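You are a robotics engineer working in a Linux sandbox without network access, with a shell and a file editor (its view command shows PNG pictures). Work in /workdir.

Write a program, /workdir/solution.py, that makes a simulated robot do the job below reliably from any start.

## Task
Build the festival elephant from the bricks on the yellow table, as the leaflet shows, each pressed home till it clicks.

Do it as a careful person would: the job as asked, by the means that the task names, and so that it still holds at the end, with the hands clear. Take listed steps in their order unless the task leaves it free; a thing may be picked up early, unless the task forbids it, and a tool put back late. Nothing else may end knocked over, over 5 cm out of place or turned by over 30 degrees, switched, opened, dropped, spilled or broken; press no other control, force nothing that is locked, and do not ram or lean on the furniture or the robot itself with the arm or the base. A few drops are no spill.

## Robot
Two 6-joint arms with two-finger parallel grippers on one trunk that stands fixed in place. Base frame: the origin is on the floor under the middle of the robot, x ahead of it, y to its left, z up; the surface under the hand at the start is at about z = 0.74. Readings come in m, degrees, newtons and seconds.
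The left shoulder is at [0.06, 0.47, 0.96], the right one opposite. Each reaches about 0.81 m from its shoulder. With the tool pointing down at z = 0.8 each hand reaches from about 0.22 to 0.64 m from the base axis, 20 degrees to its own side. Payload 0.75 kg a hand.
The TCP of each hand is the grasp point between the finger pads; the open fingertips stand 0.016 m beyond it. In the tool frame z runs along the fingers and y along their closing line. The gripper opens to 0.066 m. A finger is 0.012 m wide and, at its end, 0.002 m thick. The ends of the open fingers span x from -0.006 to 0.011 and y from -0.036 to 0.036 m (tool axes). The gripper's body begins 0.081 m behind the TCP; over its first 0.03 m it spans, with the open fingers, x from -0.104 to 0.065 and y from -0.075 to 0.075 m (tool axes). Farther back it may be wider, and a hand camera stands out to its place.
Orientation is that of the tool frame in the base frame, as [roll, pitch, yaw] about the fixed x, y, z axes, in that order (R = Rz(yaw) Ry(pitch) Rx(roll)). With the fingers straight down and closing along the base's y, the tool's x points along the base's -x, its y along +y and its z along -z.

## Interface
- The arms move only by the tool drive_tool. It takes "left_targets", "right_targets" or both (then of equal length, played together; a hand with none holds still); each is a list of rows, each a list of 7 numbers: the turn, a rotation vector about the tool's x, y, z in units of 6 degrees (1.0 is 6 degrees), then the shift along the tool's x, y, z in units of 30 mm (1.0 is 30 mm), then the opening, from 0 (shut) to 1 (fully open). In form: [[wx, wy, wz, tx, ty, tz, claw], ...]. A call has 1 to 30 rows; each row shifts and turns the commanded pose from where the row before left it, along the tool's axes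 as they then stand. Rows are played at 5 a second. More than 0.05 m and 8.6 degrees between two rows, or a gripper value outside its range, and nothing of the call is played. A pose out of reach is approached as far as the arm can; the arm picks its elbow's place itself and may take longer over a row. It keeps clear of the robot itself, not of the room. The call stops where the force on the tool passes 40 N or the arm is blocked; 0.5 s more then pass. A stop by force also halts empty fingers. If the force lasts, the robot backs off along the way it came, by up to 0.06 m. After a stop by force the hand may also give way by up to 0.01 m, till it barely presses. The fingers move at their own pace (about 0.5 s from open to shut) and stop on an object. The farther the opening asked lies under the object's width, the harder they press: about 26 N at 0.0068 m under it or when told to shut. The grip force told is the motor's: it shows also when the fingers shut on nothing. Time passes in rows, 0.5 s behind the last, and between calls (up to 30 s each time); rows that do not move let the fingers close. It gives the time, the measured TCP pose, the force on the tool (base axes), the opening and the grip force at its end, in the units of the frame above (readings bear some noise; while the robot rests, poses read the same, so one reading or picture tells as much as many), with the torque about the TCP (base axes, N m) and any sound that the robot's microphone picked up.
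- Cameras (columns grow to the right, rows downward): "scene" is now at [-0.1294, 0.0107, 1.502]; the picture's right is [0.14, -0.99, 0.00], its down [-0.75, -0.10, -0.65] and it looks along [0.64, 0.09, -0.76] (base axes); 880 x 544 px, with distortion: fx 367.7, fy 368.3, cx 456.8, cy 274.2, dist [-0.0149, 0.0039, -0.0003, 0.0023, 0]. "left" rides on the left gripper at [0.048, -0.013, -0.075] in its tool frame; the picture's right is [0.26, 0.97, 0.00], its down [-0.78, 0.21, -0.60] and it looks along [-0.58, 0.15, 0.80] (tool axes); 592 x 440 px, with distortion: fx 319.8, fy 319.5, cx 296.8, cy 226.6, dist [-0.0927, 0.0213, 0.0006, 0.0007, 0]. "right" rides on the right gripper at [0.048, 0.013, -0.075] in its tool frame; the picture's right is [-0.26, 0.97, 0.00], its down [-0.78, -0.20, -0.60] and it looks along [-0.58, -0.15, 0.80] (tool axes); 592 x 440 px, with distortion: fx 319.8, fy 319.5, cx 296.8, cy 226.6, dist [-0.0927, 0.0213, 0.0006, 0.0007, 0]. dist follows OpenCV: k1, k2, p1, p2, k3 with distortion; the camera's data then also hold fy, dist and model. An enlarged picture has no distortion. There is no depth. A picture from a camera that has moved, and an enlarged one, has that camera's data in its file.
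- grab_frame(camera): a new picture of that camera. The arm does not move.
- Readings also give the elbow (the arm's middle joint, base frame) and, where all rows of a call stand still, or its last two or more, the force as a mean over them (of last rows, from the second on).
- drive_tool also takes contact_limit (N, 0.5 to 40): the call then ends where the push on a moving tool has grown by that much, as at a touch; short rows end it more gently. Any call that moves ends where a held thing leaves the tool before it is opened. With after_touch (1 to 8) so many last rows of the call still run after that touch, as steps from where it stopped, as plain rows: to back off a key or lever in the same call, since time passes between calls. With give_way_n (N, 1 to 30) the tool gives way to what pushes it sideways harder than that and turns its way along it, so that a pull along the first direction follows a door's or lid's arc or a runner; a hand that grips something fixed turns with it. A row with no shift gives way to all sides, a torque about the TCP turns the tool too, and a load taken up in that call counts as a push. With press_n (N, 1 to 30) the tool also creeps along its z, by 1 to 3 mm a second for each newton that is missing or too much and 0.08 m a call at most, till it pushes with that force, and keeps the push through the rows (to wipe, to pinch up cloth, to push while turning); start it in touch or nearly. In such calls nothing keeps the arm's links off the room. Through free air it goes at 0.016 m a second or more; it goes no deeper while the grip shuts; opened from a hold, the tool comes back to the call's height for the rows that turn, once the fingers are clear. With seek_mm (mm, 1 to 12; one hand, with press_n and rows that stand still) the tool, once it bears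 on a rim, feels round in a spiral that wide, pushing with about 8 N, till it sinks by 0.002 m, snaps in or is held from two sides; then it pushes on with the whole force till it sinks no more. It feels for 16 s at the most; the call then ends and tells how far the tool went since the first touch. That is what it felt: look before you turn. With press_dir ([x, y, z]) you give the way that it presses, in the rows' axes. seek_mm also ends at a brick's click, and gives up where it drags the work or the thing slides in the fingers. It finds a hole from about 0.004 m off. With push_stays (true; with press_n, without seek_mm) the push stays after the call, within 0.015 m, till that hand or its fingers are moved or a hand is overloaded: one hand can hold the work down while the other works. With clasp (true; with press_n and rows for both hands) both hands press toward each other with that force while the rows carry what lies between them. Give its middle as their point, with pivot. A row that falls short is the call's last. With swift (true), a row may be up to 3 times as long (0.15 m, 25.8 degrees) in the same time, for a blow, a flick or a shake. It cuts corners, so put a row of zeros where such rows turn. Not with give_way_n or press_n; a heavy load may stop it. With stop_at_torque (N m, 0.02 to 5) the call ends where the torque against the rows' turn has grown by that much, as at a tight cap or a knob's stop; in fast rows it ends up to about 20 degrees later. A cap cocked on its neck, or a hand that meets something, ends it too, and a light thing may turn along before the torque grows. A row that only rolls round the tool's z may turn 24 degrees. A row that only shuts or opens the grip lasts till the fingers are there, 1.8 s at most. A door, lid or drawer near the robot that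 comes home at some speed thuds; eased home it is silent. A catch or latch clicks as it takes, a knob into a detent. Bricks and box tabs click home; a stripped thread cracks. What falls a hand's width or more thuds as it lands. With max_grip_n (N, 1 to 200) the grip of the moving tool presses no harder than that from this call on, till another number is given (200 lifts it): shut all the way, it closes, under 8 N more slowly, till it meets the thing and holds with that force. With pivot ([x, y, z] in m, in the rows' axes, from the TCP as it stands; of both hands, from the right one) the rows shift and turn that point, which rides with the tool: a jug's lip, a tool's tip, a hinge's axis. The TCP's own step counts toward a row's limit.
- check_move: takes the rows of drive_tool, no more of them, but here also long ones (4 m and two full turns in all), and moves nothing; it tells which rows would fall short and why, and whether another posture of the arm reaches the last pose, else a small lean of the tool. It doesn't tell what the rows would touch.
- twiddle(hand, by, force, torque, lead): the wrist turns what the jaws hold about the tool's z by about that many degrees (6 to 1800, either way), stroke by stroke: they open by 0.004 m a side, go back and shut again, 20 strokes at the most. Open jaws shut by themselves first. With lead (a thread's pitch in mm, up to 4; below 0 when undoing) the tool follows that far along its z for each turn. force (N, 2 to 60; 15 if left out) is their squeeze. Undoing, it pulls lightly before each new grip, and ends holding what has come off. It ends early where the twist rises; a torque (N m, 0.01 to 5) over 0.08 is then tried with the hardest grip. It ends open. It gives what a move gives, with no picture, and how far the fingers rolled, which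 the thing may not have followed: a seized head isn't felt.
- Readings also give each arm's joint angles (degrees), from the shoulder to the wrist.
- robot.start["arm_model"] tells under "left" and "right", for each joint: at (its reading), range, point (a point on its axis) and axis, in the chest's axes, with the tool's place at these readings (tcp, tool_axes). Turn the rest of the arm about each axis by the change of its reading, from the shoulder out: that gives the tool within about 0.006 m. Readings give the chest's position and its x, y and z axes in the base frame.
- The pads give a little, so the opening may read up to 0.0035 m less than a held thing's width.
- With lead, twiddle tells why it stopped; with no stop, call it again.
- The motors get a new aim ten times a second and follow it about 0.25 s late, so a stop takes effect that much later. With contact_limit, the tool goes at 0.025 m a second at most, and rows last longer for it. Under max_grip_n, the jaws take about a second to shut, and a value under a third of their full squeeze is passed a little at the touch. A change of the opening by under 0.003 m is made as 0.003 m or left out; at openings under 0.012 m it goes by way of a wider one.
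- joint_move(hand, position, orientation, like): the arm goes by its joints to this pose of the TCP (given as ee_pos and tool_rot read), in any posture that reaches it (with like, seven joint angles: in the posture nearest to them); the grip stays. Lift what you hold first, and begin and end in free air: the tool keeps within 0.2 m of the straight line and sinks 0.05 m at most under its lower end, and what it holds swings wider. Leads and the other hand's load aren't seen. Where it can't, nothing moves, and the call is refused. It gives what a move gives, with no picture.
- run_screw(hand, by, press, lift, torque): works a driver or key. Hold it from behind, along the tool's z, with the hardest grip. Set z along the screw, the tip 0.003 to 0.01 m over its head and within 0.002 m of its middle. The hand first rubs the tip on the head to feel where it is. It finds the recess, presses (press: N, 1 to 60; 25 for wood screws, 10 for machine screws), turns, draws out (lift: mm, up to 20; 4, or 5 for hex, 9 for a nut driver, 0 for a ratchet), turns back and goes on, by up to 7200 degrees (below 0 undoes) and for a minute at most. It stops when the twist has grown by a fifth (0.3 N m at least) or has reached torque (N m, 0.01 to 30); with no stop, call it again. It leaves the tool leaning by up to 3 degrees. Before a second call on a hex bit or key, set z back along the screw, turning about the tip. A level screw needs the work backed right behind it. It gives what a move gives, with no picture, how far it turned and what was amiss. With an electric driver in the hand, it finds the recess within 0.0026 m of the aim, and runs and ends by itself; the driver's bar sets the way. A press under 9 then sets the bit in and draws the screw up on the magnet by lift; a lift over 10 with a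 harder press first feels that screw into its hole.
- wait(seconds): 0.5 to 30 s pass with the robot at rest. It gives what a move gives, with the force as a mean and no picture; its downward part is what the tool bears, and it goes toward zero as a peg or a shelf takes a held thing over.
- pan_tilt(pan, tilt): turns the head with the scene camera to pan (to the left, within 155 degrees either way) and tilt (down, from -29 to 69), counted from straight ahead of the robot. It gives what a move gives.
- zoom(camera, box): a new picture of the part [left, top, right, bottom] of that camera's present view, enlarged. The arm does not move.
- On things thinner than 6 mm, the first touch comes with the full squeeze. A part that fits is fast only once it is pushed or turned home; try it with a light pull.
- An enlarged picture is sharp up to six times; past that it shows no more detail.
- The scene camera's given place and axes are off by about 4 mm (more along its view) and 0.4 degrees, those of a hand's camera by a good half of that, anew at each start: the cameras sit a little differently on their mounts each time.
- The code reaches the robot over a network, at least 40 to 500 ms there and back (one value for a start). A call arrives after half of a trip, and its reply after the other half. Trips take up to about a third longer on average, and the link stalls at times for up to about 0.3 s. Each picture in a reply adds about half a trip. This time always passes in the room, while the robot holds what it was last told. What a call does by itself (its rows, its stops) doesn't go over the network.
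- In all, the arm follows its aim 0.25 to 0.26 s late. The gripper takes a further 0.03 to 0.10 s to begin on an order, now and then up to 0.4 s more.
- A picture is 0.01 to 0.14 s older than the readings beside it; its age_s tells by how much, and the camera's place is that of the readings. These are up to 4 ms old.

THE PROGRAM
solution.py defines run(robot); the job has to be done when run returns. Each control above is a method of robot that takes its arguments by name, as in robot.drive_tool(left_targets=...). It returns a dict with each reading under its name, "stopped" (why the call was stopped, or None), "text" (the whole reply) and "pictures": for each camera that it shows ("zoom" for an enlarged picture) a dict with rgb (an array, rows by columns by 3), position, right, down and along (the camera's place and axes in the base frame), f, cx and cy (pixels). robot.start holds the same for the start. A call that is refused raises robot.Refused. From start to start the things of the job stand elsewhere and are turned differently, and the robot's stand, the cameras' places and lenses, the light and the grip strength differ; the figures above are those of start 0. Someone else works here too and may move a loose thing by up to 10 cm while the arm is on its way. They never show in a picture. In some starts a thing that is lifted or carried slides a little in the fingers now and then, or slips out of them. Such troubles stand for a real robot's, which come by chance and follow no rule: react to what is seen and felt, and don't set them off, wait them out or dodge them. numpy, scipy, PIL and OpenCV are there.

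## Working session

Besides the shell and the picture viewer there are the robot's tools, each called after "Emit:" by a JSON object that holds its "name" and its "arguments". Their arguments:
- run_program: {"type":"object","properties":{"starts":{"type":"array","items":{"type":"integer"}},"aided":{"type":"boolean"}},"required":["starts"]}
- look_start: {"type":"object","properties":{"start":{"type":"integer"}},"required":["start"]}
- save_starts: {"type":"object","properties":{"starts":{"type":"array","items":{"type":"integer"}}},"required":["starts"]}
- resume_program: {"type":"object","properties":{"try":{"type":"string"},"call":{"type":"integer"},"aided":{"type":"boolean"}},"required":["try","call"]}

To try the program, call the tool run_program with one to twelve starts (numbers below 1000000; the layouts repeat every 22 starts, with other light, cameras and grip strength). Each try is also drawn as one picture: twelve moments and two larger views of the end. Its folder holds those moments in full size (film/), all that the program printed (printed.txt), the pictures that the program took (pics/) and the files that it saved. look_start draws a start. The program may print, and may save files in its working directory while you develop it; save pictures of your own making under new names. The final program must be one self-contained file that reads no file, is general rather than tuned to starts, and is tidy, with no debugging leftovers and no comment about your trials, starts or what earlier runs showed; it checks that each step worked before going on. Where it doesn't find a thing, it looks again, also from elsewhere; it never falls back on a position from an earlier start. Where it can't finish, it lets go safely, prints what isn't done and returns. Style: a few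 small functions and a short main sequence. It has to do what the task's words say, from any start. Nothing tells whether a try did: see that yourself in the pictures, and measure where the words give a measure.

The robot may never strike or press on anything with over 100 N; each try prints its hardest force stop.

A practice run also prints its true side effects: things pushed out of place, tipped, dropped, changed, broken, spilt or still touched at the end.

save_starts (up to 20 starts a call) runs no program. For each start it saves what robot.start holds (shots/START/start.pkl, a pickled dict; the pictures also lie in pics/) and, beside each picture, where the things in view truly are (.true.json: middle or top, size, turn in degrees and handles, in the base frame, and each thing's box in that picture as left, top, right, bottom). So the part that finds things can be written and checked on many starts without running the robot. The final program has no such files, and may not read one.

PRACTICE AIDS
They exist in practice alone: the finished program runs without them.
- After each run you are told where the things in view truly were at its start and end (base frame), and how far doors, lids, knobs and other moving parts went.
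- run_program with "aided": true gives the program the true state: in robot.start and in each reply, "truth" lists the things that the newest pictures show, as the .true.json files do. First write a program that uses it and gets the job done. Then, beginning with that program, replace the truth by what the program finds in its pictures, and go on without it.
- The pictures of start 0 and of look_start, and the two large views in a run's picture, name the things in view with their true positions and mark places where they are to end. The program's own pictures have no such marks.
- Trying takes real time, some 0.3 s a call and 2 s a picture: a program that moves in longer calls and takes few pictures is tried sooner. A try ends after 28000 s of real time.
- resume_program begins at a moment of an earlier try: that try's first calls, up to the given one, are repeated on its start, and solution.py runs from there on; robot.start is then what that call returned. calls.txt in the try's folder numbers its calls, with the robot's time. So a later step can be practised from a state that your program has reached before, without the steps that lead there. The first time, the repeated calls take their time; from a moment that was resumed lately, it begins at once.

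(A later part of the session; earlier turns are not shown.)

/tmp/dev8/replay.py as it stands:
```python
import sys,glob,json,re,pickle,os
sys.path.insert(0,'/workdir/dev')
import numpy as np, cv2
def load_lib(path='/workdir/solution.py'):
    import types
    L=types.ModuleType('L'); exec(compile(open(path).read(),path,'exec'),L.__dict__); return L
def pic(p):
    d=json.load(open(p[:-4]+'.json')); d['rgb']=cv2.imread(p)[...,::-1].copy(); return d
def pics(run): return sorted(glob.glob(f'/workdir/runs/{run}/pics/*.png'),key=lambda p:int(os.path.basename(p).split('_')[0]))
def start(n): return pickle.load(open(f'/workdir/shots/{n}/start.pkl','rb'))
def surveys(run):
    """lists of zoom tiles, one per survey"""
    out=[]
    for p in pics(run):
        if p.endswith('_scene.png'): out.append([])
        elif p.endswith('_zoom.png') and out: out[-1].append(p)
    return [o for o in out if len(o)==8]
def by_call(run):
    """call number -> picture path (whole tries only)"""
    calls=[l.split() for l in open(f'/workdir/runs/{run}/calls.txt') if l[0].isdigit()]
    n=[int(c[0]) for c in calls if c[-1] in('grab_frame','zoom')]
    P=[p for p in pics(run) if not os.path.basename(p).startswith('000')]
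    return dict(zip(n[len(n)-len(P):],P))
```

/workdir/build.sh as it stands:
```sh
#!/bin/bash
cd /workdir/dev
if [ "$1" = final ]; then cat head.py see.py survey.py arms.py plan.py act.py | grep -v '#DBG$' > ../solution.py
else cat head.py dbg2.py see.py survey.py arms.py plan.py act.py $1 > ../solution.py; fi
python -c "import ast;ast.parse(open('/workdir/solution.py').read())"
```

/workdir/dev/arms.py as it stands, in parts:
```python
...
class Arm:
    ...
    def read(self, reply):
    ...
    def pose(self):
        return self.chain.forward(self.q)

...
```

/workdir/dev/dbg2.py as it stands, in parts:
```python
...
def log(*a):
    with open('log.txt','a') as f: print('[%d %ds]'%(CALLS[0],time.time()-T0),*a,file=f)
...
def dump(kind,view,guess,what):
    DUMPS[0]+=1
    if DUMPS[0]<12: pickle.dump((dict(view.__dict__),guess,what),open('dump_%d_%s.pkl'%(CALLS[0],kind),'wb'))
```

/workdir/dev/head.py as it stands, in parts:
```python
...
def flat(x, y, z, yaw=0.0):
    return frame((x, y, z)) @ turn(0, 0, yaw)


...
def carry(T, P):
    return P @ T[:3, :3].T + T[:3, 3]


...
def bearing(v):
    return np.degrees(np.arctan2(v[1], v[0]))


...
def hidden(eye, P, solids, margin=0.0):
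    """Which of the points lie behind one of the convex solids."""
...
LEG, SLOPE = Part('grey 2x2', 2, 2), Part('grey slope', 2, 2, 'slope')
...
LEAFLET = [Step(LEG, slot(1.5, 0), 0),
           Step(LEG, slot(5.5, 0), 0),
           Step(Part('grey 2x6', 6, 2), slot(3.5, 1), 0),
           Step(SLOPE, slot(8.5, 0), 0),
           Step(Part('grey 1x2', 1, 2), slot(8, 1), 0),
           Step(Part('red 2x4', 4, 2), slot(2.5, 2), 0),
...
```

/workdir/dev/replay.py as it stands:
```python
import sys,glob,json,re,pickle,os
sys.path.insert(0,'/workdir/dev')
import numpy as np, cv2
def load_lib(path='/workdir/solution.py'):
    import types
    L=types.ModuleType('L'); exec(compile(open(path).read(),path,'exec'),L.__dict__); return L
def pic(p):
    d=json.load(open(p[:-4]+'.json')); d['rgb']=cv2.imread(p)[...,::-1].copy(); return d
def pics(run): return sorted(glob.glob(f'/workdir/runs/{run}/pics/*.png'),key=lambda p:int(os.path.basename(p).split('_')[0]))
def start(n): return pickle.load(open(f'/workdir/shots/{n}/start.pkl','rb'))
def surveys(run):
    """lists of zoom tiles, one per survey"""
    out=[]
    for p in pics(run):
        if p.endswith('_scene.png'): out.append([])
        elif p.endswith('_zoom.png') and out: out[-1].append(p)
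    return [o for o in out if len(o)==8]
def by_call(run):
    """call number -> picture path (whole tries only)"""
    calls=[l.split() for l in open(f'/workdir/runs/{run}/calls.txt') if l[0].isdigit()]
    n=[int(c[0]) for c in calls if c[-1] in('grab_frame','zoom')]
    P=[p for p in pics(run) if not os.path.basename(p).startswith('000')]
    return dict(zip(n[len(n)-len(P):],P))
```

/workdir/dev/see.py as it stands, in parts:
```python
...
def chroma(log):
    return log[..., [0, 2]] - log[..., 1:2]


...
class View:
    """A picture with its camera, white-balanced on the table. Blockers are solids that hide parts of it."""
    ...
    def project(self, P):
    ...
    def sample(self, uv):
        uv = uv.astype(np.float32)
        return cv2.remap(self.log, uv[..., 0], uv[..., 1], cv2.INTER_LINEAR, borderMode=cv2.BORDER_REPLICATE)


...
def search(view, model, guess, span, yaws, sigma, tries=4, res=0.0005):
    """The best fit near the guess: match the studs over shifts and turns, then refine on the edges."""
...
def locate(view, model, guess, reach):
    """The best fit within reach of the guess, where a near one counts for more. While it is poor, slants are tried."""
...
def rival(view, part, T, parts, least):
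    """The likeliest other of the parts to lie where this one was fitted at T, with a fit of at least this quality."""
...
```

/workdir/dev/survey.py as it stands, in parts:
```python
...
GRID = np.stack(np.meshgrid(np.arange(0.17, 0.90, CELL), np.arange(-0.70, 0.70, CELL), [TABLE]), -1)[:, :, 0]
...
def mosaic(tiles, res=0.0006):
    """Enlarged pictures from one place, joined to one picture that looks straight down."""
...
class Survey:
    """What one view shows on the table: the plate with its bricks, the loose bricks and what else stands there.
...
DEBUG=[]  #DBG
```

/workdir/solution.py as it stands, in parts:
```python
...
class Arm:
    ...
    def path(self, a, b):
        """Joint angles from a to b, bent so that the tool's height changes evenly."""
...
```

Emit:
{"name": "resume_program", "arguments": {"try": "095_start4427", "call": 45}}

```text
start 4427: the program ran to its end; ended at 78 s after 12 calls; force stops 0; side effects: none; picture: runs/097_start4427/film.png
truly, at the start (base frame, m): green base plate middle [0.357, 0.001, 0.745], turned -152.0 degrees; grey two-by-two brick middle [0.631, 0.225, 0.752], turned -145.0 degrees; grey two-by-two brick middle [0.493, -0.287, 0.752], turned 146.0 degrees; grey two-by-six brick middle [0.534, -0.077, 0.752], turned -100.0 degrees; grey two-by-two sloped brick middle [0.323, 0.247, 0.752], turned 49.0 degrees; grey one-by-two brick middle [0.514, 0.239, 0.752], turned 69.0 degrees; red two-by-four brick middle [0.438, -0.212, 0.752], turned 92.0 degrees; grey two-by-four brick middle [0.299, -0.183, 0.752], turned 170.0 degrees; pink two-by-four brick middle [0.64, -0.109, 0.752], turned -117.0 degrees; grey two-by-two sloped brick middle [0.563, 0.22, 0.752], turned -108.0 degrees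; blue two-by-two brick middle [0.501, 0.084, 0.752], turned -22.0 degrees; orange round brick middle [0.555, -0.242, 0.752], turned -139.0 degrees
truly, at the end (base frame, m): green base plate middle [0.397, 0.188, 0.745], turned -151.0 degrees; grey two-by-two brick middle [0.631, 0.225, 0.752], turned -145.0 degrees; grey two-by-two brick middle [0.493, -0.287, 0.752], turned 146.0 degrees; grey two-by-six brick middle [0.534, -0.077, 0.752], turned -100.0 degrees; grey two-by-two sloped brick middle [0.296, 0.305, 0.752], turned -5.0 degrees; grey one-by-two brick middle [0.514, 0.239, 0.752], turned 69.0 degrees; red two-by-four brick middle [0.438, -0.212, 0.752], turned 92.0 degrees; grey two-by-four brick middle [0.299, -0.183, 0.752], turned 170.0 degrees; pink two-by-four brick middle [0.64, -0.109, 0.752], turned -117.0 degrees; grey two-by-two sloped brick middle [0.563, 0.22, 0.752], turned -108.0 degrees; blue two-by-two brick middle [0.501, 0.084, 0.752], turned -22.0 degrees; orange round brick middle [0.555, -0.242, 0.752], turned -139.0 degrees
[0 41s] MOUNT left [ 2.111  1.444 -1.111]
[0 41s] MOUNT right [ 1.222 -0.556 -0.778]
[2 43s] after drag [0.3879, 0.1965, 0.7644] [-178.3, 0.2, 121.1] width 0.0651 ff 0.1 F [2.5, -2.3, 0.0]
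[5 47s] lifted [0.394, 0.1931, 0.7974] [-179.1, 2.0, 121.2] width 0.0651 ff 0.0 F [1.0, 0.3, -2.5]
[8 50s] narrowed [0.3941, 0.193, 0.7975] [-179.2, 2.0, 121.2] width 0.0623 ff 0.0 F [-0.2, -0.1, -1.7]
[11 52s] narrowed [0.3942, 0.1927, 0.7981] [-179.2, 2.1, 121.3] width 0.0583 ff 0.1 F [-0.2, -0.7, -0.5]
```

```bash
cd /workdir && ls runs/097_start4427/pics | tail; python - <<'EOF'
import cv2, glob, numpy as np
P=sorted(glob.glob('/workdir/runs/097_start4427/pics/*_left.png'))[-4:]
print(P)
im=[cv2.imread(p) for p in P]
cv2.imwrite('/workdir/tmp_wedge.png', np.vstack([np.hstack(im[:2]),np.hstack(im[2:])]))
EOF
```

```text
059_left.json
059_left.png
063_left.json
063_left.png
066_left.json
066_left.png
070_left.json
070_left.png
['/workdir/runs/097_start4427/pics/059_left.png', '/workdir/runs/097_start4427/pics/063_left.png', '/workdir/runs/097_start4427/pics/066_left.png', '/workdir/runs/097_start4427/pics/070_left.png']
```

View /workdir/tmp_wedge.png

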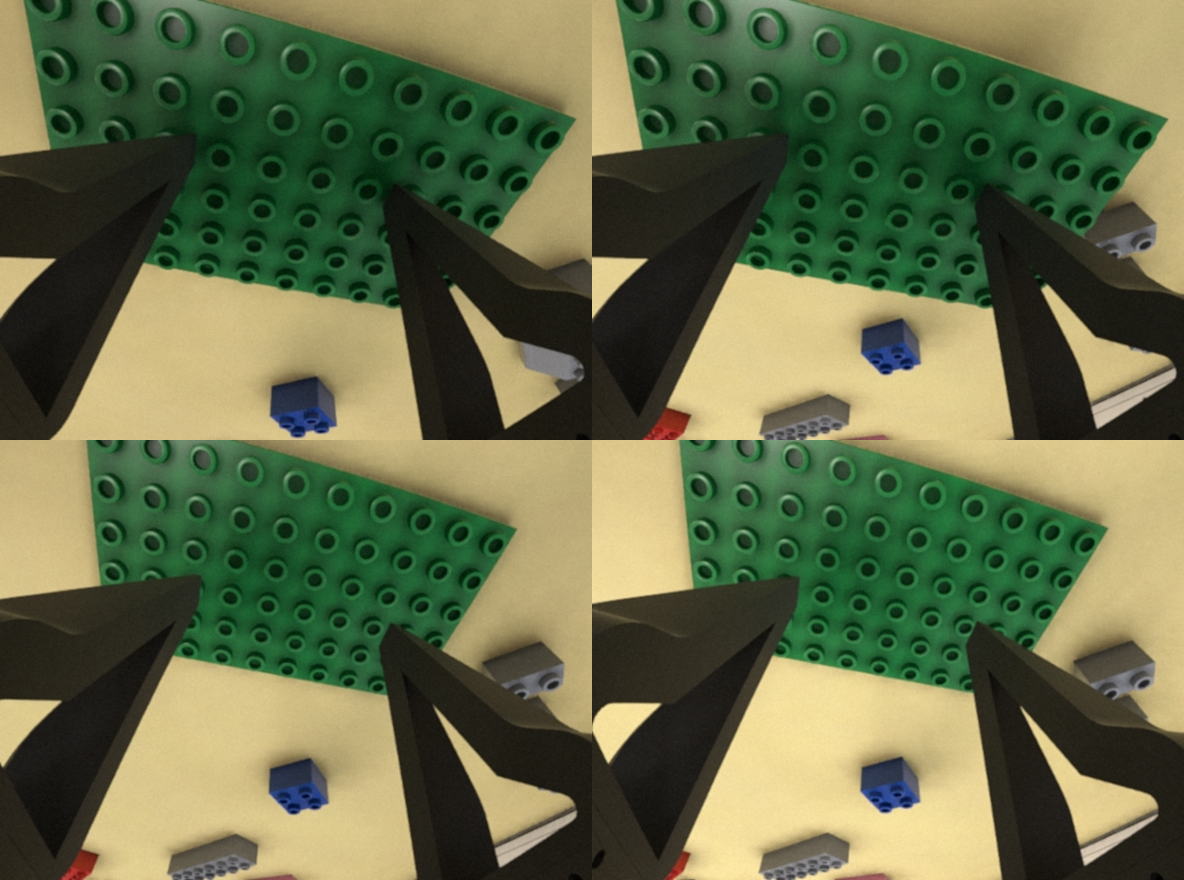

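View /workdir/runs/095_start4421/film.png

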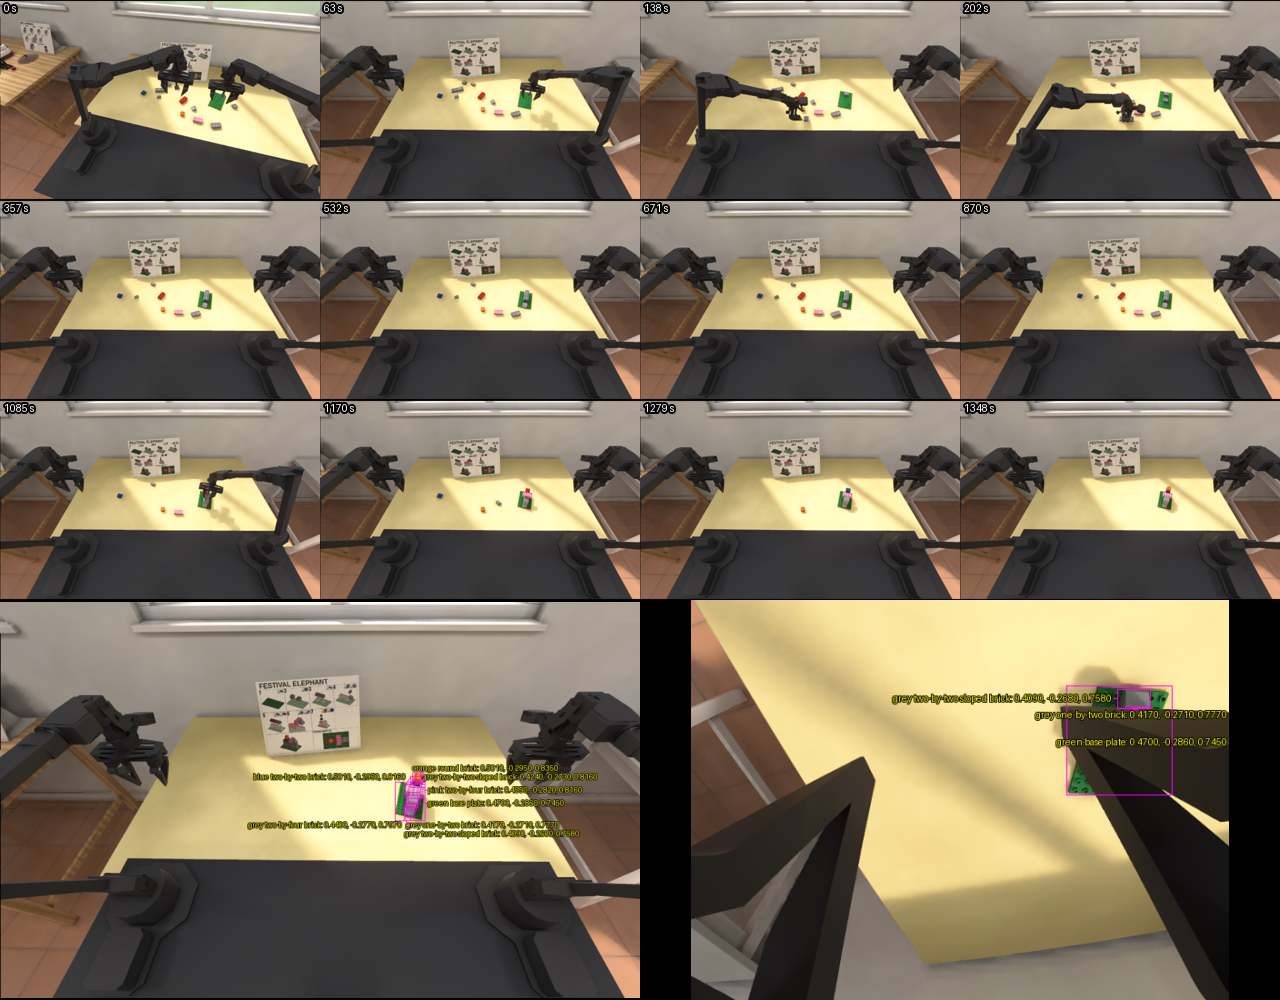

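```bash
cd /workdir && ./build.sh && cp solution.py dev/_lib.py && cp keep/solution_final_b.py solution.py && python - <<'EOF'
import sys; sys.path.insert(0,'/workdir/dev')
from replay import *
run='095_start4421'
bc=by_call(run); inv_={v:k for k,v in bc.items()}
calls={int(l.split()[0]):l.split()[1] for l in open(f'/workdir/runs/{run}/calls.txt') if l[0].isdigit()}
for i,s in enumerate(surveys(run)): print(i, inv_[s[0]], calls[inv_[s[0]]])
EOF
```

```text
0 5 5.5
1 32 33.3
2 52 54.5
3 93 92.6
4 112 111.7
5 140 142.3
6 181 181.6
7 208 210.8
8 252 253.6
9 280 280.5
10 328 323.6
11 347 338.9
12 387 413.2
13 427 482.1
14 448 505.3
15 488 586.6
16 507 602.1
17 547 671.5
18 587 748.8
19 627 819.6
20 667 892.9
21 695 923.5
22 732 959.6
23 760 986.1
24 808 1030.5
25 885 1098.1
26 933 1139.9
27 961 1170.2
28 1005 1213.2
29 1033 1240.8
30 1076 1279.5
31 1104 1306.5
32 1148 1346.1
```

```bash
cd /workdir && cat > dev/t100.py <<'EOF'
import sys; sys.path.insert(0,'/workdir/dev')
from replay import *
L=load_lib('/workdir/dev/_lib.py'); L.log=lambda *a: print('     ',*a)
run='095_start4421'
S=surveys(run); crops=[]
for i in range(10,21):
    view=L.mosaic([pic(p) for p in S[i]]); L.DEBUG.clear()
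    t=L.Survey(view,4,i-10)
    print(i,[(b.part.name,b.pose[:2,3].round(3).tolist(),round(L.bearing(b.pose[:,0]))) for b in t.bricks if b.part.colour=='grey'],[L.GRID[u].mean(0)[:2] for u in t.unknown])
    for d in L.DEBUG:
        if d[-1][1]>0.1 and 'grey' in d[0]: print('        ',d)
    row=[]
    for P in ((0.492,0.243,0.75),(0.632,0.122,0.75)):
        u,v=view.project(np.array(P)).astype(int); row.append(cv2.resize(view.rgb[v-60:v+60,u-60:u+60],None,fx=3,fy=3,interpolation=cv2.INTER_CUBIC))
    crops.append(np.vstack(row))
cv2.imwrite('/workdir/tmp_1x2.png',np.hstack(crops[:3])[...,::-1])
EOF
python dev/t100.py
```

```text
         rival grey 1x2 [0.495 0.229] grey slope -8
10 [('grey 2x4', [0.343, -0.206], 108), ('grey slope', [0.633, 0.108], -38), ('grey 1x2', [0.495, 0.229], 29)] []
         ('grey 1x2', [0, 0, 1], np.float64(0.67), np.float64(0.66), np.float64(2.07), array([0.627, 0.113, 0.739]))
         ('grey slope', [0, 0, 1], np.float64(0.73), np.float64(0.68), np.float64(2.41), array([0.633, 0.108, 0.739]))
         ('grey 1x2', [0, 0, 1], np.float64(0.77), np.float64(0.85), np.float64(2.62), array([0.495, 0.229, 0.739]))
         ('grey slope', [0, 0, 1], np.float64(0.65), np.float64(0.57), np.float64(2.22), array([0.488, 0.225, 0.739]))
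         rival grey 1x2 [0.495 0.229] grey slope -9
11 [('grey 2x4', [0.343, -0.206], 108), ('grey slope', [0.633, 0.108], -38), ('grey 1x2', [0.495, 0.229], 29)] []
         ('grey 1x2', [0, 0, 1], np.float64(0.67), np.float64(0.69), np.float64(2.1), array([0.627, 0.113, 0.739]))
         ('grey slope', [0, 0, 1], np.float64(0.72), np.float64(0.71), np.float64(2.43), array([0.633, 0.108, 0.739]))
         ('grey 1x2', [0, 0, 1], np.float64(0.77), np.float64(0.84), np.float64(2.62), array([0.495, 0.229, 0.739]))
         ('grey slope', [0, 0, 1], np.float64(0.65), np.float64(0.58), np.float64(2.23), array([0.488, 0.225, 0.739]))
12 [('grey 2x4', [0.343, -0.206], 108), ('grey slope', [0.633, 0.108], -38), ('grey 1x2', [0.495, 0.229], 29)] []
         ('grey 1x2', [0, 0, 1], np.float64(0.68), np.float64(0.68), np.float64(2.08), array([0.627, 0.113, 0.739]))
         ('grey slope', [0, 0, 1], np.float64(0.73), np.float64(0.7), np.float64(2.43), array([0.633, 0.108, 0.739]))
         ('grey 1x2', [0, 0, 1], np.float64(0.76), np.float64(0.85), np.float64(2.61), array([0.495, 0.229, 0.739]))
         ('grey slope', [0, 0, 1], np.float64(0.64), np.float64(0.58), np.float64(2.22), array([0.488, 0.225, 0.739]))
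         rival grey 1x2 [0.495 0.229] grey slope -9
13 [('grey 2x4', [0.343, -0.206], 108), ('grey slope', [0.633, 0.108], -38), ('grey 1x2', [0.495, 0.229], 29)] []
         ('grey 1x2', [0, 0, 1], np.float64(0.68), np.float64(0.72), np.float64(2.14), array([0.627, 0.113, 0.739]))
         ('grey slope', [0, 0, 1], np.float64(0.74), np.float64(0.73), np.float64(2.47), array([0.633, 0.108, 0.739]))
         ('grey 1x2', [0, 0, 1], np.float64(0.77), np.float64(0.83), np.float64(2.61), array([0.495, 0.229, 0.739]))
         ('grey slope', [0, 0, 1], np.float64(0.65), np.float64(0.57), np.float64(2.22), array([0.488, 0.225, 0.739]))
         rival grey 1x2 [0.495 0.229] grey slope -7
14 [('grey 2x4', [0.343, -0.206], 108), ('grey slope', [0.633, 0.108], -38), ('grey 1x2', [0.495, 0.229], 29)] []
         ('grey 1x2', [0, 0, 1], np.float64(0.67), np.float64(0.69), np.float64(2.09), array([0.627, 0.113, 0.739]))
         ('grey slope', [0, 0, 1], np.float64(0.74), np.float64(0.71), np.float64(2.45), array([0.633, 0.108, 0.739]))
         ('grey 1x2', [0, 0, 1], np.float64(0.77), np.float64(0.85), np.float64(2.62), array([0.495, 0.229, 0.739]))
         ('grey slope', [0, 0, 1], np.float64(0.65), np.float64(0.58), np.float64(2.24), array([0.488, 0.225, 0.739]))
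15 [('grey 2x4', [0.343, -0.206], 108), ('grey slope', [0.633, 0.108], -38), ('grey 1x2', [0.495, 0.229], 29)] []
         ('grey 1x2', [0, 0, 1], np.float64(0.67), np.float64(0.68), np.float64(2.09), array([0.627, 0.113, 0.739]))
         ('grey slope', [0, 0, 1], np.float64(0.73), np.float64(0.71), np.float64(2.44), array([0.633, 0.108, 0.739]))
         ('grey 1x2', [0, 0, 1], np.float64(0.77), np.float64(0.84), np.float64(2.62), array([0.495, 0.229, 0.739]))
         ('grey slope', [0, 0, 1], np.float64(0.64), np.float64(0.57), np.float64(2.22), array([0.488, 0.225, 0.739]))
         rival grey 1x2 [0.495 0.229] grey slope -8
16 [('grey 2x4', [0.343, -0.206], 108), ('grey slope', [0.633, 0.108], -38), ('grey 1x2', [0.495, 0.229], 29)] []
         ('grey 1x2', [0, 0, 1], np.float64(0.68), np.float64(0.71), np.float64(2.13), array([0.627, 0.113, 0.739]))
         ('grey slope', [0, 0, 1], np.float64(0.74), np.float64(0.73), np.float64(2.47), array([0.633, 0.108, 0.739]))
         ('grey 1x2', [0, 0, 1], np.float64(0.77), np.float64(0.85), np.float64(2.61), array([0.495, 0.229, 0.739]))
         ('grey slope', [0, 0, 1], np.float64(0.64), np.float64(0.57), np.float64(2.22), array([0.488, 0.225, 0.739]))
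         rival grey 1x2 [0.495 0.229] grey slope -9
17 [('grey 2x4', [0.343, -0.206], 108), ('grey slope', [0.633, 0.108], -38), ('grey 1x2', [0.495, 0.229], 30)] []
         ('grey 1x2', [0, 0, 1], np.float64(0.67), np.float64(0.7), np.float64(2.11), array([0.627, 0.113, 0.739]))
         ('grey slope', [0, 0, 1], np.float64(0.72), np.float64(0.72), np.float64(2.44), array([0.633, 0.108, 0.739]))
         ('grey 1x2', [0, 0, 1], np.float64(0.76), np.float64(0.85), np.float64(2.61), array([0.495, 0.229, 0.739]))
         ('grey slope', [0, 0, 1], np.float64(0.65), np.float64(0.58), np.float64(2.22), array([0.488, 0.225, 0.739]))
         rival grey 1x2 [0.495 0.229] grey slope -9
18 [('grey 2x4', [0.343, -0.206], 108), ('grey slope', [0.633, 0.108], -38), ('grey 1x2', [0.495, 0.229], 29)] []
         ('grey 1x2', [0, 0, 1], np.float64(0.67), np.float64(0.67), np.float64(2.07), array([0.627, 0.113, 0.739]))
         ('grey slope', [0, 0, 1], np.float64(0.73), np.float64(0.7), np.float64(2.43), array([0.633, 0.108, 0.739]))
         ('grey 1x2', [0, 0, 1], np.float64(0.77), np.float64(0.84), np.float64(2.62), array([0.495, 0.229, 0.739]))
         ('grey slope', [0, 0, 1], np.float64(0.65), np.float64(0.57), np.float64(2.22), array([0.488, 0.225, 0.739]))
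         rival grey 1x2 [0.495 0.229] grey slope -9
19 [('grey 2x4', [0.343, -0.206], 108), ('grey slope', [0.633, 0.108], -38), ('grey 1x2', [0.495, 0.229], 29)] []
         ('grey 1x2', [0, 0, 1], np.float64(0.67), np.float64(0.69), np.float64(2.1), array([0.627, 0.113, 0.739]))
         ('grey slope', [0, 0, 1], np.float64(0.73), np.float64(0.72), np.float64(2.45), array([0.633, 0.108, 0.739]))
         ('grey 1x2', [0, 0, 1], np.float64(0.77), np.float64(0.85), np.float64(2.62), array([0.495, 0.229, 0.739]))
         ('grey slope', [0, 0, 1], np.float64(0.65), np.float64(0.57), np.float64(2.22), array([0.488, 0.225, 0.739]))
20 [('grey 2x4', [0.343, -0.206], 108), ('grey slope', [0.633, 0.108], -38), ('grey 1x2', [0.495, 0.229], 29)] []
         ('grey 1x2', [0, 0, 1], np.float64(0.67), np.float64(0.69), np.float64(2.09), array([0.627, 0.113, 0.739]))
         ('grey slope', [0, 0, 1], np.float64(0.73), np.float64(0.72), np.float64(2.45), array([0.633, 0.108, 0.739]))
         ('grey 1x2', [0, 0, 1], np.float64(0.76), np.float64(0.84), np.float64(2.61), array([0.495, 0.229, 0.739]))
         ('grey slope', [0, 0, 1], np.float64(0.64), np.float64(0.58), np.float64(2.22), array([0.488, 0.225, 0.739]))
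```

View /workdir/tmp_1x2.png

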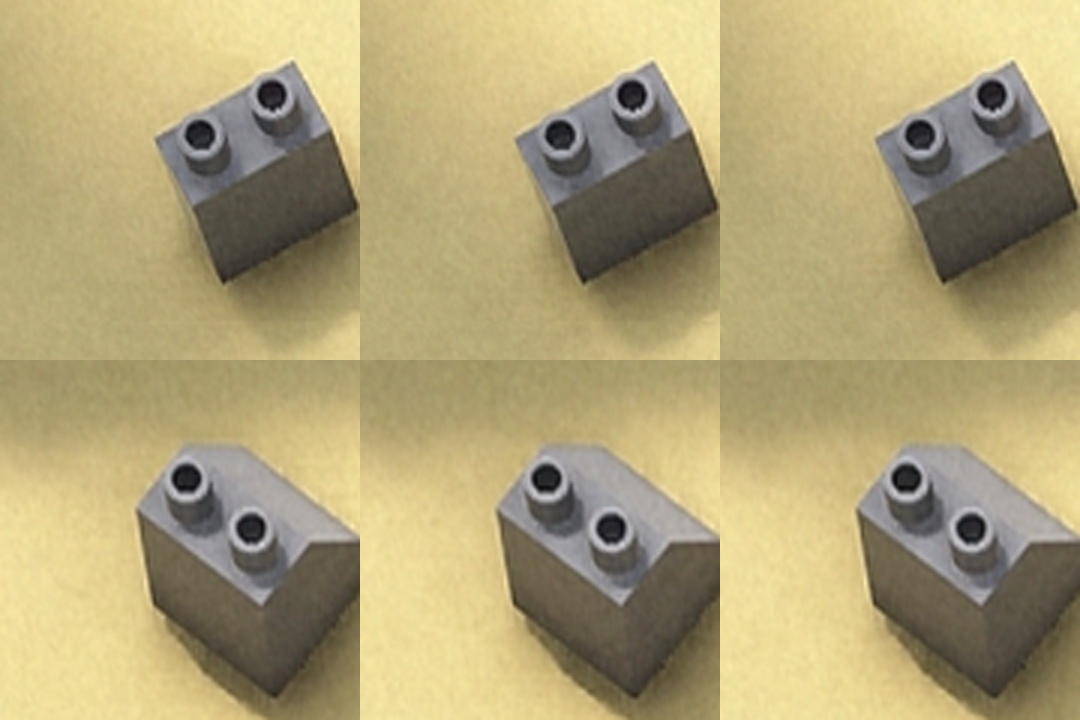

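```bash
cd /workdir && python - <<'EOF'
import sys; sys.path.insert(0,'/workdir/dev')
from replay import *
run='095_start4421'
bc=by_call(run)
sel=[]
for a in (328,427,488,667):
    c=[k for k in sorted(bc) if k>a+7 and bc[k].endswith(('left.png','right.png'))][:2]
    print([(k,bc[k][-14:]) for k in c]); sel+=c
calls=open(f'/workdir/runs/{run}/calls.txt').read().split('\n')
for a in (335,434,495,674): print(calls[a:a+12])
im=[cv2.putText(cv2.imread(bc[k]),str(k),(10,30),0,1,(0,0,255),2) for k in sel]
cv2.imwrite('/workdir/tmp_1x2h.png',np.vstack([np.hstack(im[i:i+2]) for i in range(0,8,2)]))
EOF
```

```text
[(338, 's/369_left.png'), (356, '/387_right.png')]
[(436, '/472_right.png'), (440, '/476_right.png')]
[(498, 's/536_left.png'), (516, '/554_right.png')]
[(677, 's/721_left.png'), (679, 's/723_left.png')]
['336 329.1 s joint_move', '337 330.0 s drive_tool', '338 330.1 s grab_frame', '339 331.5 s drive_tool', '340 332.4 s joint_move', '341 333.4 s drive_tool', '342 334.6 s drive_tool', '343 335.7 s drive_tool', '344 336.7 s drive_tool', '345 338.5 s joint_move', '346 338.7 s grab_frame', '347 338.9 s zoom']
['435 487.8 s joint_move', '436 487.9 s grab_frame', '437 493.2 s drive_tool', '438 495.2 s joint_move', '439 497.5 s joint_move', '440 497.6 s grab_frame', '441 499.3 s drive_tool', '442 500.1 s joint_move', '443 501.2 s drive_tool', '444 502.4 s drive_tool', '445 503.4 s drive_tool', '446 505.0 s joint_move']
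['496 592.3 s joint_move', '497 593.1 s drive_tool', '498 593.3 s grab_frame', '499 594.6 s drive_tool', '500 595.5 s joint_move', '501 596.5 s drive_tool', '502 597.8 s drive_tool', '503 598.8 s drive_tool', '504 599.8 s drive_tool', '505 601.8 s joint_move', '506 601.9 s grab_frame', '507 602.1 s zoom']
['675 898.8 s joint_move', '676 899.6 s drive_tool', '677 899.7 s grab_frame', '678 901.9 s drive_tool', '679 902.0 s grab_frame', '680 903.1 s joint_move', '681 903.2 s grab_frame', '682 905.0 s drive_tool', '683 910.7 s drive_tool', '684 910.8 s grab_frame', '685 911.8 s joint_move', '686 912.6 s joint_move']
```

View /workdir/tmp_1x2h.png

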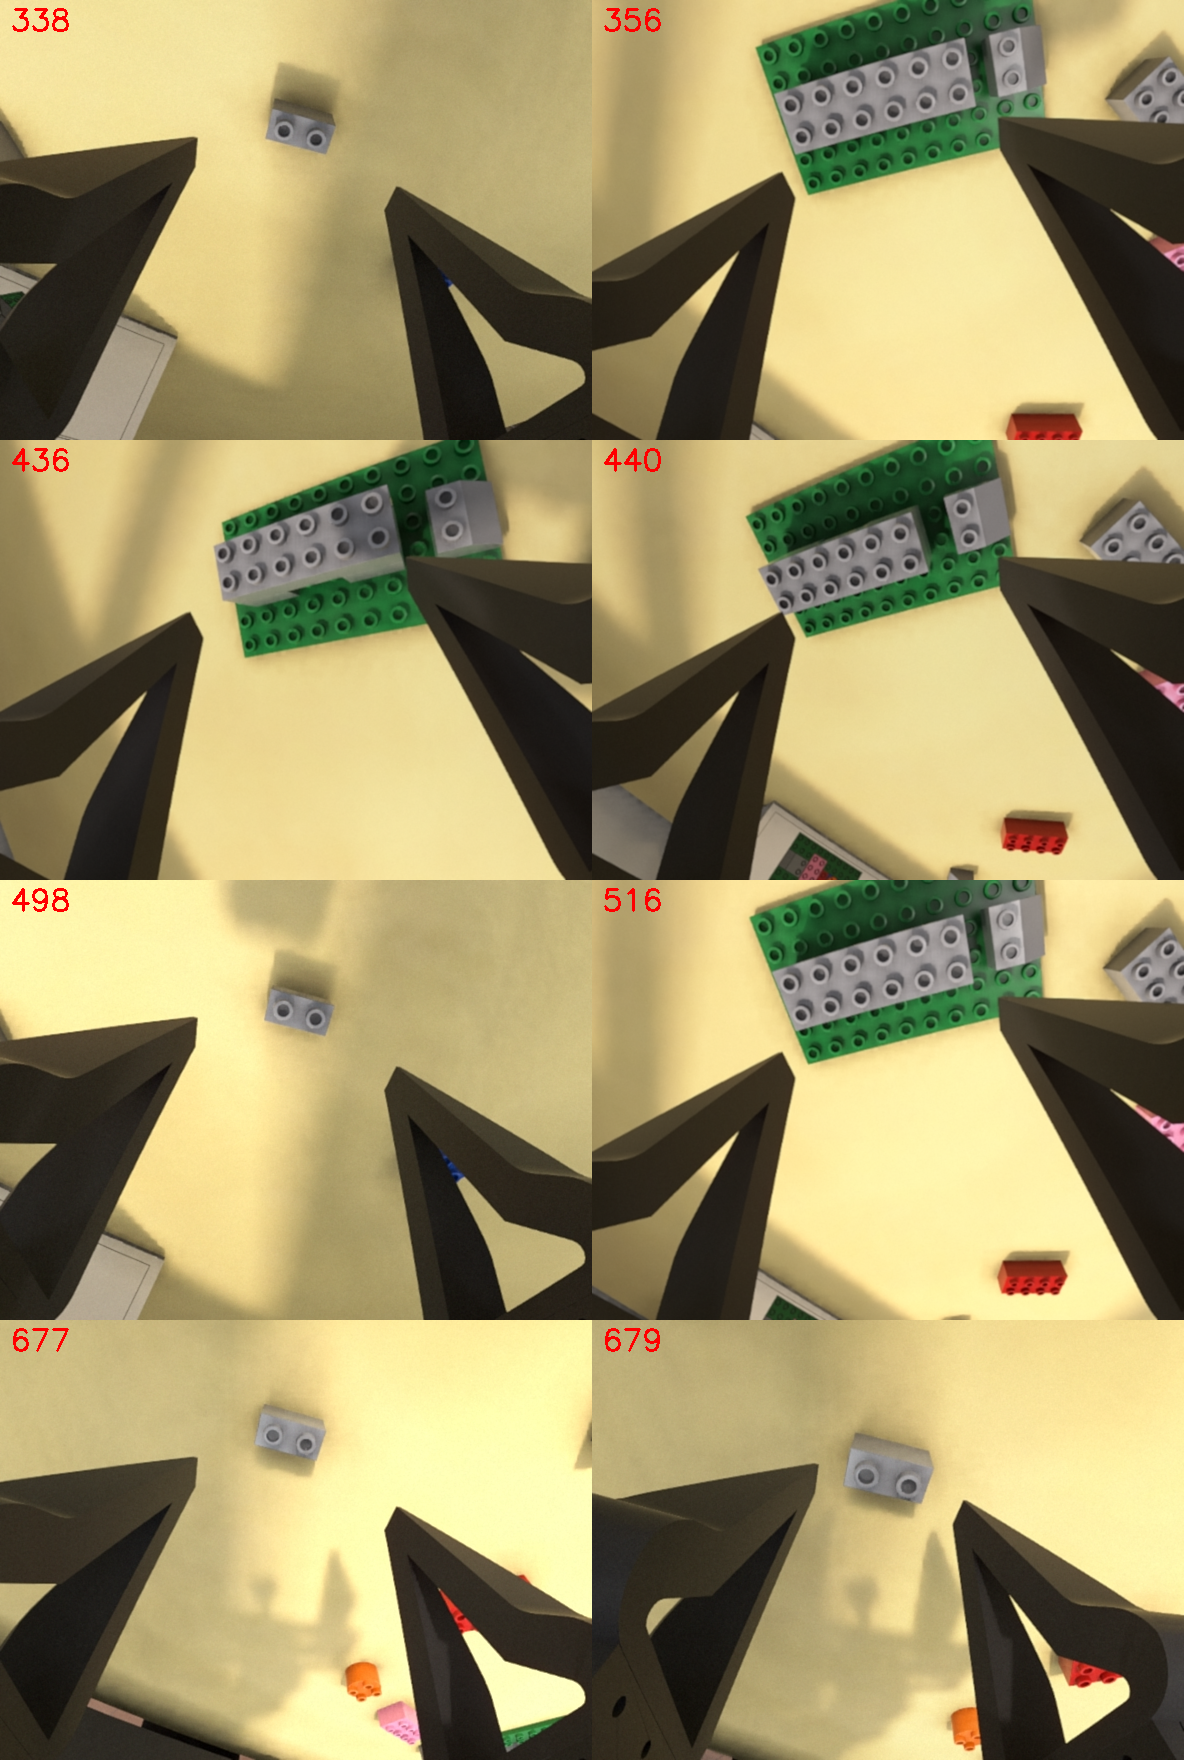

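```bash
cd /workdir && nproc && df -h . | tail -1 && ls -d runs/*/pics | wc -l && ls runs | awk -F_ '{print $1}' | sort | uniq -c | awk '$1>=4' | tr '\n' ';'; cat dev/t92.py | head -50; cat shots/4421/pics/000_scene.true.json | head -c 900
```

```text
2
/dev/vda        252G   17G   65G  21% /
96
     10 015;      8 036;      5 038;      9 039;      8 040;      7 045;      8 051;     12 053;     12 057;     12 059;      8 067;     12 068;     12 069;     12 092;     12 094;     10 095;import sys,glob,pickle,os
sys.path.insert(0,'/workdir')
import importlib.util
spec=importlib.util.spec_from_file_location('S','/workdir/keep/solution_final_a.py'); S=importlib.util.module_from_spec(spec); spec.loader.exec_module(S)
globals().update({k:v for k,v in S.__dict__.items() if not k.startswith('__')})
from scipy.optimize import least_squares
np.set_printoptions(precision=1,suppress=True,linewidth=200)
R=[]
for d in sorted(glob.glob('shots/*'),key=lambda s:int(s[6:])):
    st=pickle.load(open(d+'/start.pkl','rb'))
    for h in ('left','right'):
        pic=st['pictures'][h]
        told=frame(st[h+'_ee_pos'],Rot.from_euler('xyz',st[h+'_tool_rot'],degrees=True).as_matrix())
        view=View(pic,(),inv(told))
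        g=view.log.mean(-1)
        tips=np.array([[0.006,s*0.0335,0.018] for s in (-1,1)])
        root=np.array([[0.008,s*0.040,-0.012] for s in (-1,1)])
        uv0=view.project(tips); r0=view.project(root).astype(int)
        dark=np.percentile(g,10)
        m=(g<(dark+np.percentile(g,75))/2-0.15)&(np.ptp(view.log,axis=-1)<0.55)
        m=cv2.morphologyEx(m.astype(np.uint8),cv2.MORPH_OPEN,np.ones((3,3)))
        n,lab,stats,_=cv2.connectedComponentsWithStats(m)
        big=np.isin(lab,[i for i in range(1,n) if stats[i,4]>5000])
        P=np.argwhere(big)[:,::-1]
        uv=[]
        for k in (0,1):
            near=P[norm(P-uv0[k],axis=1)<50]
            way=np.array([0.5*(1-2*k),-1.0])
            uv.append(near[np.argmax(near@way)] if len(near) else (0,0))
        uv=np.array(uv)
        f=least_squares(lambda t:(view.project(tips+t)-uv).ravel(),np.zeros(3))
        R.append((int(d[6:]),h,f.x*1000,norm(f.fun)))
X=np.array([r[2] for r in R]); e=np.array([r[3] for r in R]); ok=e<4
print(len(R),ok.sum(),'median',np.median(X[ok],0),'sd',X[ok].std(0))
print(np.percentile(X[ok],[0,2,10,50,90,98,100],axis=0))
ran={}
for d in glob.glob('runs/0[56]*_start*'):
    if os.path.exists(d+'/printed.txt'): ran.setdefault(int(d.split('start')[1]),[]).append('built' in open(d+'/printed.txt').read())
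for r in sorted((r for r in R if r[3]<4),key=lambda r:r[2][2])[:8]+sorted((r for r in R if r[3]<4),key=lambda r:r[2][2])[-8:]+[r for r in R if r[0] in(2202,3320,456)]: print(r[0],r[1],r[2],round(r[3],1),ran.get(r[0]))
pickle.dump(R,open('dev/tips.pkl','wb'))
{"time_s": 0.0, "things": [{"name": "green base plate", "centre": [0.568, -0.207, 0.745], "size": [0.16, 0.096, 0.011], "yaw": -17.0, "tilt": 0, "foot_top_z": [0.74, 0.751], "box": [572, 250, 622, 301]}, {"name": "grey two-by-two brick", "centre": [0.649, 0.199, 0.752], "size": [0.032, 0.032, 0.023], "yaw": -30.0, "tilt": 0, "foot_top_z": [0.74, 0.763], "box": [461, 222, 471, 236]}, {"name": "grey two-by-two brick", "centre": [0.537, -0.329, 0.752], "size": [0.032, 0.032, 0.023], "yaw": 25.0, "tilt": 0, "foot_top_z": [0.74, 0.763], "box": [636, 282, 655, 297]}, {"name": "grey two-by-six brick", "centre": [0.567, 0.246, 0.752], "size": [0.096, 0.032, 0.023], "yaw": -72.0, "tilt": 0, "foot_top_z": [0.74, 0.763], "box": [427, 239, 455, 251]}, {"name": "grey two-by-two sloped brick", "centre": [0.632, 0.122, 0.752], "size": [0.032, 0.032, 0.023], "yaw": -37.0, "tilt": 0, "foot_top_z": [0.74,
```

```bash
cd /workdir && cat > dev/t101.py <<'EOF'
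"""collect hand and head sightings of slopes and 1x2 with truth"""
import sys; sys.path.insert(0,'/workdir/dev')
from replay import *
from numpy.linalg import norm, inv
cv2.setNumThreads(1)
L=load_lib('/workdir/dev/_lib.py'); L.log=lambda *a: None
ONE=L.LEAFLET[4].part
def truth(n):
    th=json.load(open(f'/workdir/shots/{n%22}/pics/000_scene.true.json'))['things']
    for h in ('left','right'): th+=json.load(open(f'/workdir/shots/{n%22}/pics/000_{h}.true.json'))['things']
    out={}
    for t in th:
        if 'sloped' in t['name']: out[tuple(t['centre'])]=('slope',L.flat(*t['centre'][:2],0.74,t['yaw']))
        if 'one-by' in t['name']: out[tuple(t['centre'])]=('one',L.flat(*t['centre'][:2],0.74,t['yaw']+90))
    return list(out.values())
runs=[d.split('/')[-2] for d in sorted(glob.glob('/workdir/runs/*/pics')) if len(os.listdir(d))>500]
seen={}
for r in runs: seen[int(r.split('start')[1])]=r
runs=sorted(seen.values())[int(sys.argv[1])::2]
out=[]
for run in runs:
    n=int(run.split('start')[1]); T=truth(n)
    S=surveys(run)
    if not S: continue
    view=L.mosaic([pic(p) for p in S[0]])
    for kind,P in T:
        part=L.SLOPE if kind=='slope' else ONE
        fit=L.search(view,part.model,P,0.025,range(-10,11,5),L.ON_TABLE,2)
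        if fit.quality>0.55:
            u,v=view.project(fit.pose[:3,3]).astype(int); c=L.copy(view)
            u0,v0=max(u-120,0),max(v-120,0)
            c.rgb=view.rgb[v0:v0+240,u0:u0+240].copy(); c.log=view.log[v0:v0+240,u0:u0+240].copy(); c.c=view.c-(u0,v0)
            out.append((run,'head',kind,fit.pose,fit.quality,dict(c.__dict__)))
    count=[0]*len(T)
    for p in pics(run):
        if not p.endswith(('left.png','right.png')): continue
        d=json.load(open(p[:-4]+'.json'))
        for i,(kind,P) in enumerate(T):
            ray=P[:3,3]-d['position']
            if count[i]<1 and 0.14<norm(ray)<0.21 and ray@d['along']/norm(ray)>0.88:
                view=L.View(pic(p)); part=L.SLOPE if kind=='slope' else ONE
                uv=view.project(P[:3,3])
                if not (200<uv[0]<400 and uv[1]<260): continue
                fit=L.locate(view,part.model,P,0.035)
                if fit.quality>0.6:
                    count[i]+=1; out.append((run,p,kind,fit.pose,fit.quality,None))
    print(run,len(out),flush=True)
pickle.dump(out,open(f'/workdir/dev/slopes{sys.argv[1]}.pkl','wb'))
EOF
export OMP_NUM_THREADS=1 OPENBLAS_NUM_THREADS=1; (python dev/t101.py 0 > /tmp/a0.txt 2>&1 &  python dev/t101.py 1 > /tmp/a1.txt 2>&1; wait); tail -n 3 /tmp/a0.txt /tmp/a1.txt
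```

```text
==> /tmp/a0.txt <==
095_start4423 190
095_start4425 195
095_start4428 200

==> /tmp/a1.txt <==
095_start4424 193
095_start4426 199
095_start4429 205
```

```bash
cd /workdir && cat > dev/t102.py <<'EOF'
import sys; sys.path.insert(0,'/workdir/dev')
from replay import *
from numpy.linalg import norm, inv
L=load_lib('/workdir/dev/_lib.py'); L.log=lambda *a: None
ONE=L.LEAFLET[4].part
D=pickle.load(open('/workdir/dev/slopes0.pkl','rb'))+pickle.load(open('/workdir/dev/slopes1.pkl','rb'))
def getview(d):
    if d[5] is None: return L.View(pic(d[1]))
    v=L.View.__new__(L.View); v.__dict__.update(d[5]); return v
RAMP=np.array([(x,y,L.HIGH+(L.LIP-L.HIGH)*x/0.0158) for x in (0.008,0.0105,0.013) for y in np.linspace(-0.011,0.011,5)])
def ramp(view,T):
    P=L.carry(T,RAMP); ok=~L.hidden(L.carry(inv(T),view.eye),RAMP,L.SLOPE.model.solids,-0.0002)
    if ok.sum()<8: return None
    return np.median(L.chroma(view.sample(view.project(P)[None])[0]),0)
if __name__=='__main__':
    R=[]
    for d in D:
        run,p,kind,T,q,_=d; view=getview(d); cam='head' if p=='head' else 'hand'
        part=L.SLOPE if kind=='slope' else ONE
        r=L.rival(view,part,T,[L.SLOPE,ONE],0.5 if cam=='head' else 0.6)
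        hue=ramp(view,T) if kind=='slope' else ramp(view,T@r.offset) if r.part is L.SLOPE else None
        R.append((cam,kind,r.lead,hue,run,p[-14:]))
    pickle.dump(R,open('/workdir/dev/slopesR.pkl','wb'))
    for cam in ('head','hand'):
        for kind in ('slope','one'):
            X=[r for r in R if r[:2]==(cam,kind)]
            H=np.array([r[3] for r in X if r[3] is not None])
            print(cam,kind,len(X),'leads of the false rival',np.percentile([max(r[2],-99) for r in X],[0,10,50,90,97,100]).round(0))
            print('   hue',len(H),np.percentile(H,[0,2,10,50,90,98,100],axis=0).T.round(2).tolist())
            for r in sorted(X,key=lambda r:-r[2])[:6]: print('      ',round(r[2],1),r[3],r[4:])
EOF
python dev/t102.py
```

```text
head slope 140 leads of the false rival [-60. -54. -42. -21. -18. -12.]
   hue 140 [[-0.02, -0.01, -0.01, 0.01, 0.03, 0.06, 0.16], [-0.32, -0.23, -0.17, -0.12, -0.1, -0.09, -0.08]]
       -12.2 [ 0.056 -0.186] ('068_start2204', 'head')
       -15.1 [ 0.03  -0.168] ('094_start4417', 'head')
       -15.9 [ 0.027 -0.187] ('094_start4413', 'head')
       -17.2 [ 0.034 -0.202] ('094_start4418', 'head')
       -17.5 [ 0.035 -0.225] ('069_start2218', 'head')
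       -18.2 [ 0.029 -0.173] ('095_start4426', 'head')
head one 70 leads of the false rival [-29. -26. -23. -16. -15. -10.]
   hue 70 [[0.05, 0.06, 0.07, 0.08, 0.09, 0.11, 0.14], [-0.5, -0.47, -0.46, -0.44, -0.42, -0.4, -0.36]]
       -10.4 [ 0.091 -0.435] ('095_start4421', 'head')
       -14.9 [ 0.074 -0.425] ('067_start43', 'head')
       -15.1 [ 0.082 -0.457] ('059_start1105', 'head')
       -15.2 [ 0.091 -0.406] ('068_start2200', 'head')
       -15.3 [ 0.098 -0.469] ('069_start2221', 'head')
       -15.5 [ 0.113 -0.462] ('092_start4400', 'head')
hand slope 130 leads of the false rival [-99. -47. -36. -19.  -2.   0.]
   hue 130 [[-0.02, -0.02, -0.01, 0.01, 0.03, 0.05, 0.08], [-0.22, -0.22, -0.18, -0.13, -0.1, -0.09, -0.08]]
       0.0 [ 0.02  -0.193] ('067_start1118', 's/677_left.png')
       0.0 [ 0.024 -0.209] ('067_start40', 's/746_left.png')
       0.0 [ 0.022 -0.196] ('069_start2218', 's/787_left.png')
       0.0 [ 0.039 -0.211] ('094_start4418', 's/693_left.png')
       -2.7 [ 0.032 -0.209] ('068_start2200', 's/690_left.png')
       -6.2 [ 0.025 -0.195] ('067_start21', 's/718_left.png')
hand one 65 leads of the false rival [-99. -23. -16. -10.  -2.   6.]
   hue 59 [[0.06, 0.07, 0.07, 0.08, 0.09, 0.11, 0.12], [-0.49, -0.48, -0.47, -0.45, -0.44, -0.43, -0.42]]
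       6.3 [ 0.091 -0.45 ] ('095_start4421', 's/369_left.png')
       0.7 [ 0.09  -0.446] ('092_start4405', 's/389_left.png')
       -2.8 [ 0.091 -0.443] ('068_start2200', 's/366_left.png')
       -8.0 [ 0.082 -0.453] ('059_start1105', 's/373_left.png')
       -8.8 [ 0.092 -0.452] ('095_start4423', '/353_right.png')
       -9.7 [ 0.079 -0.419] ('068_start2210', 's/361_left.png')
```

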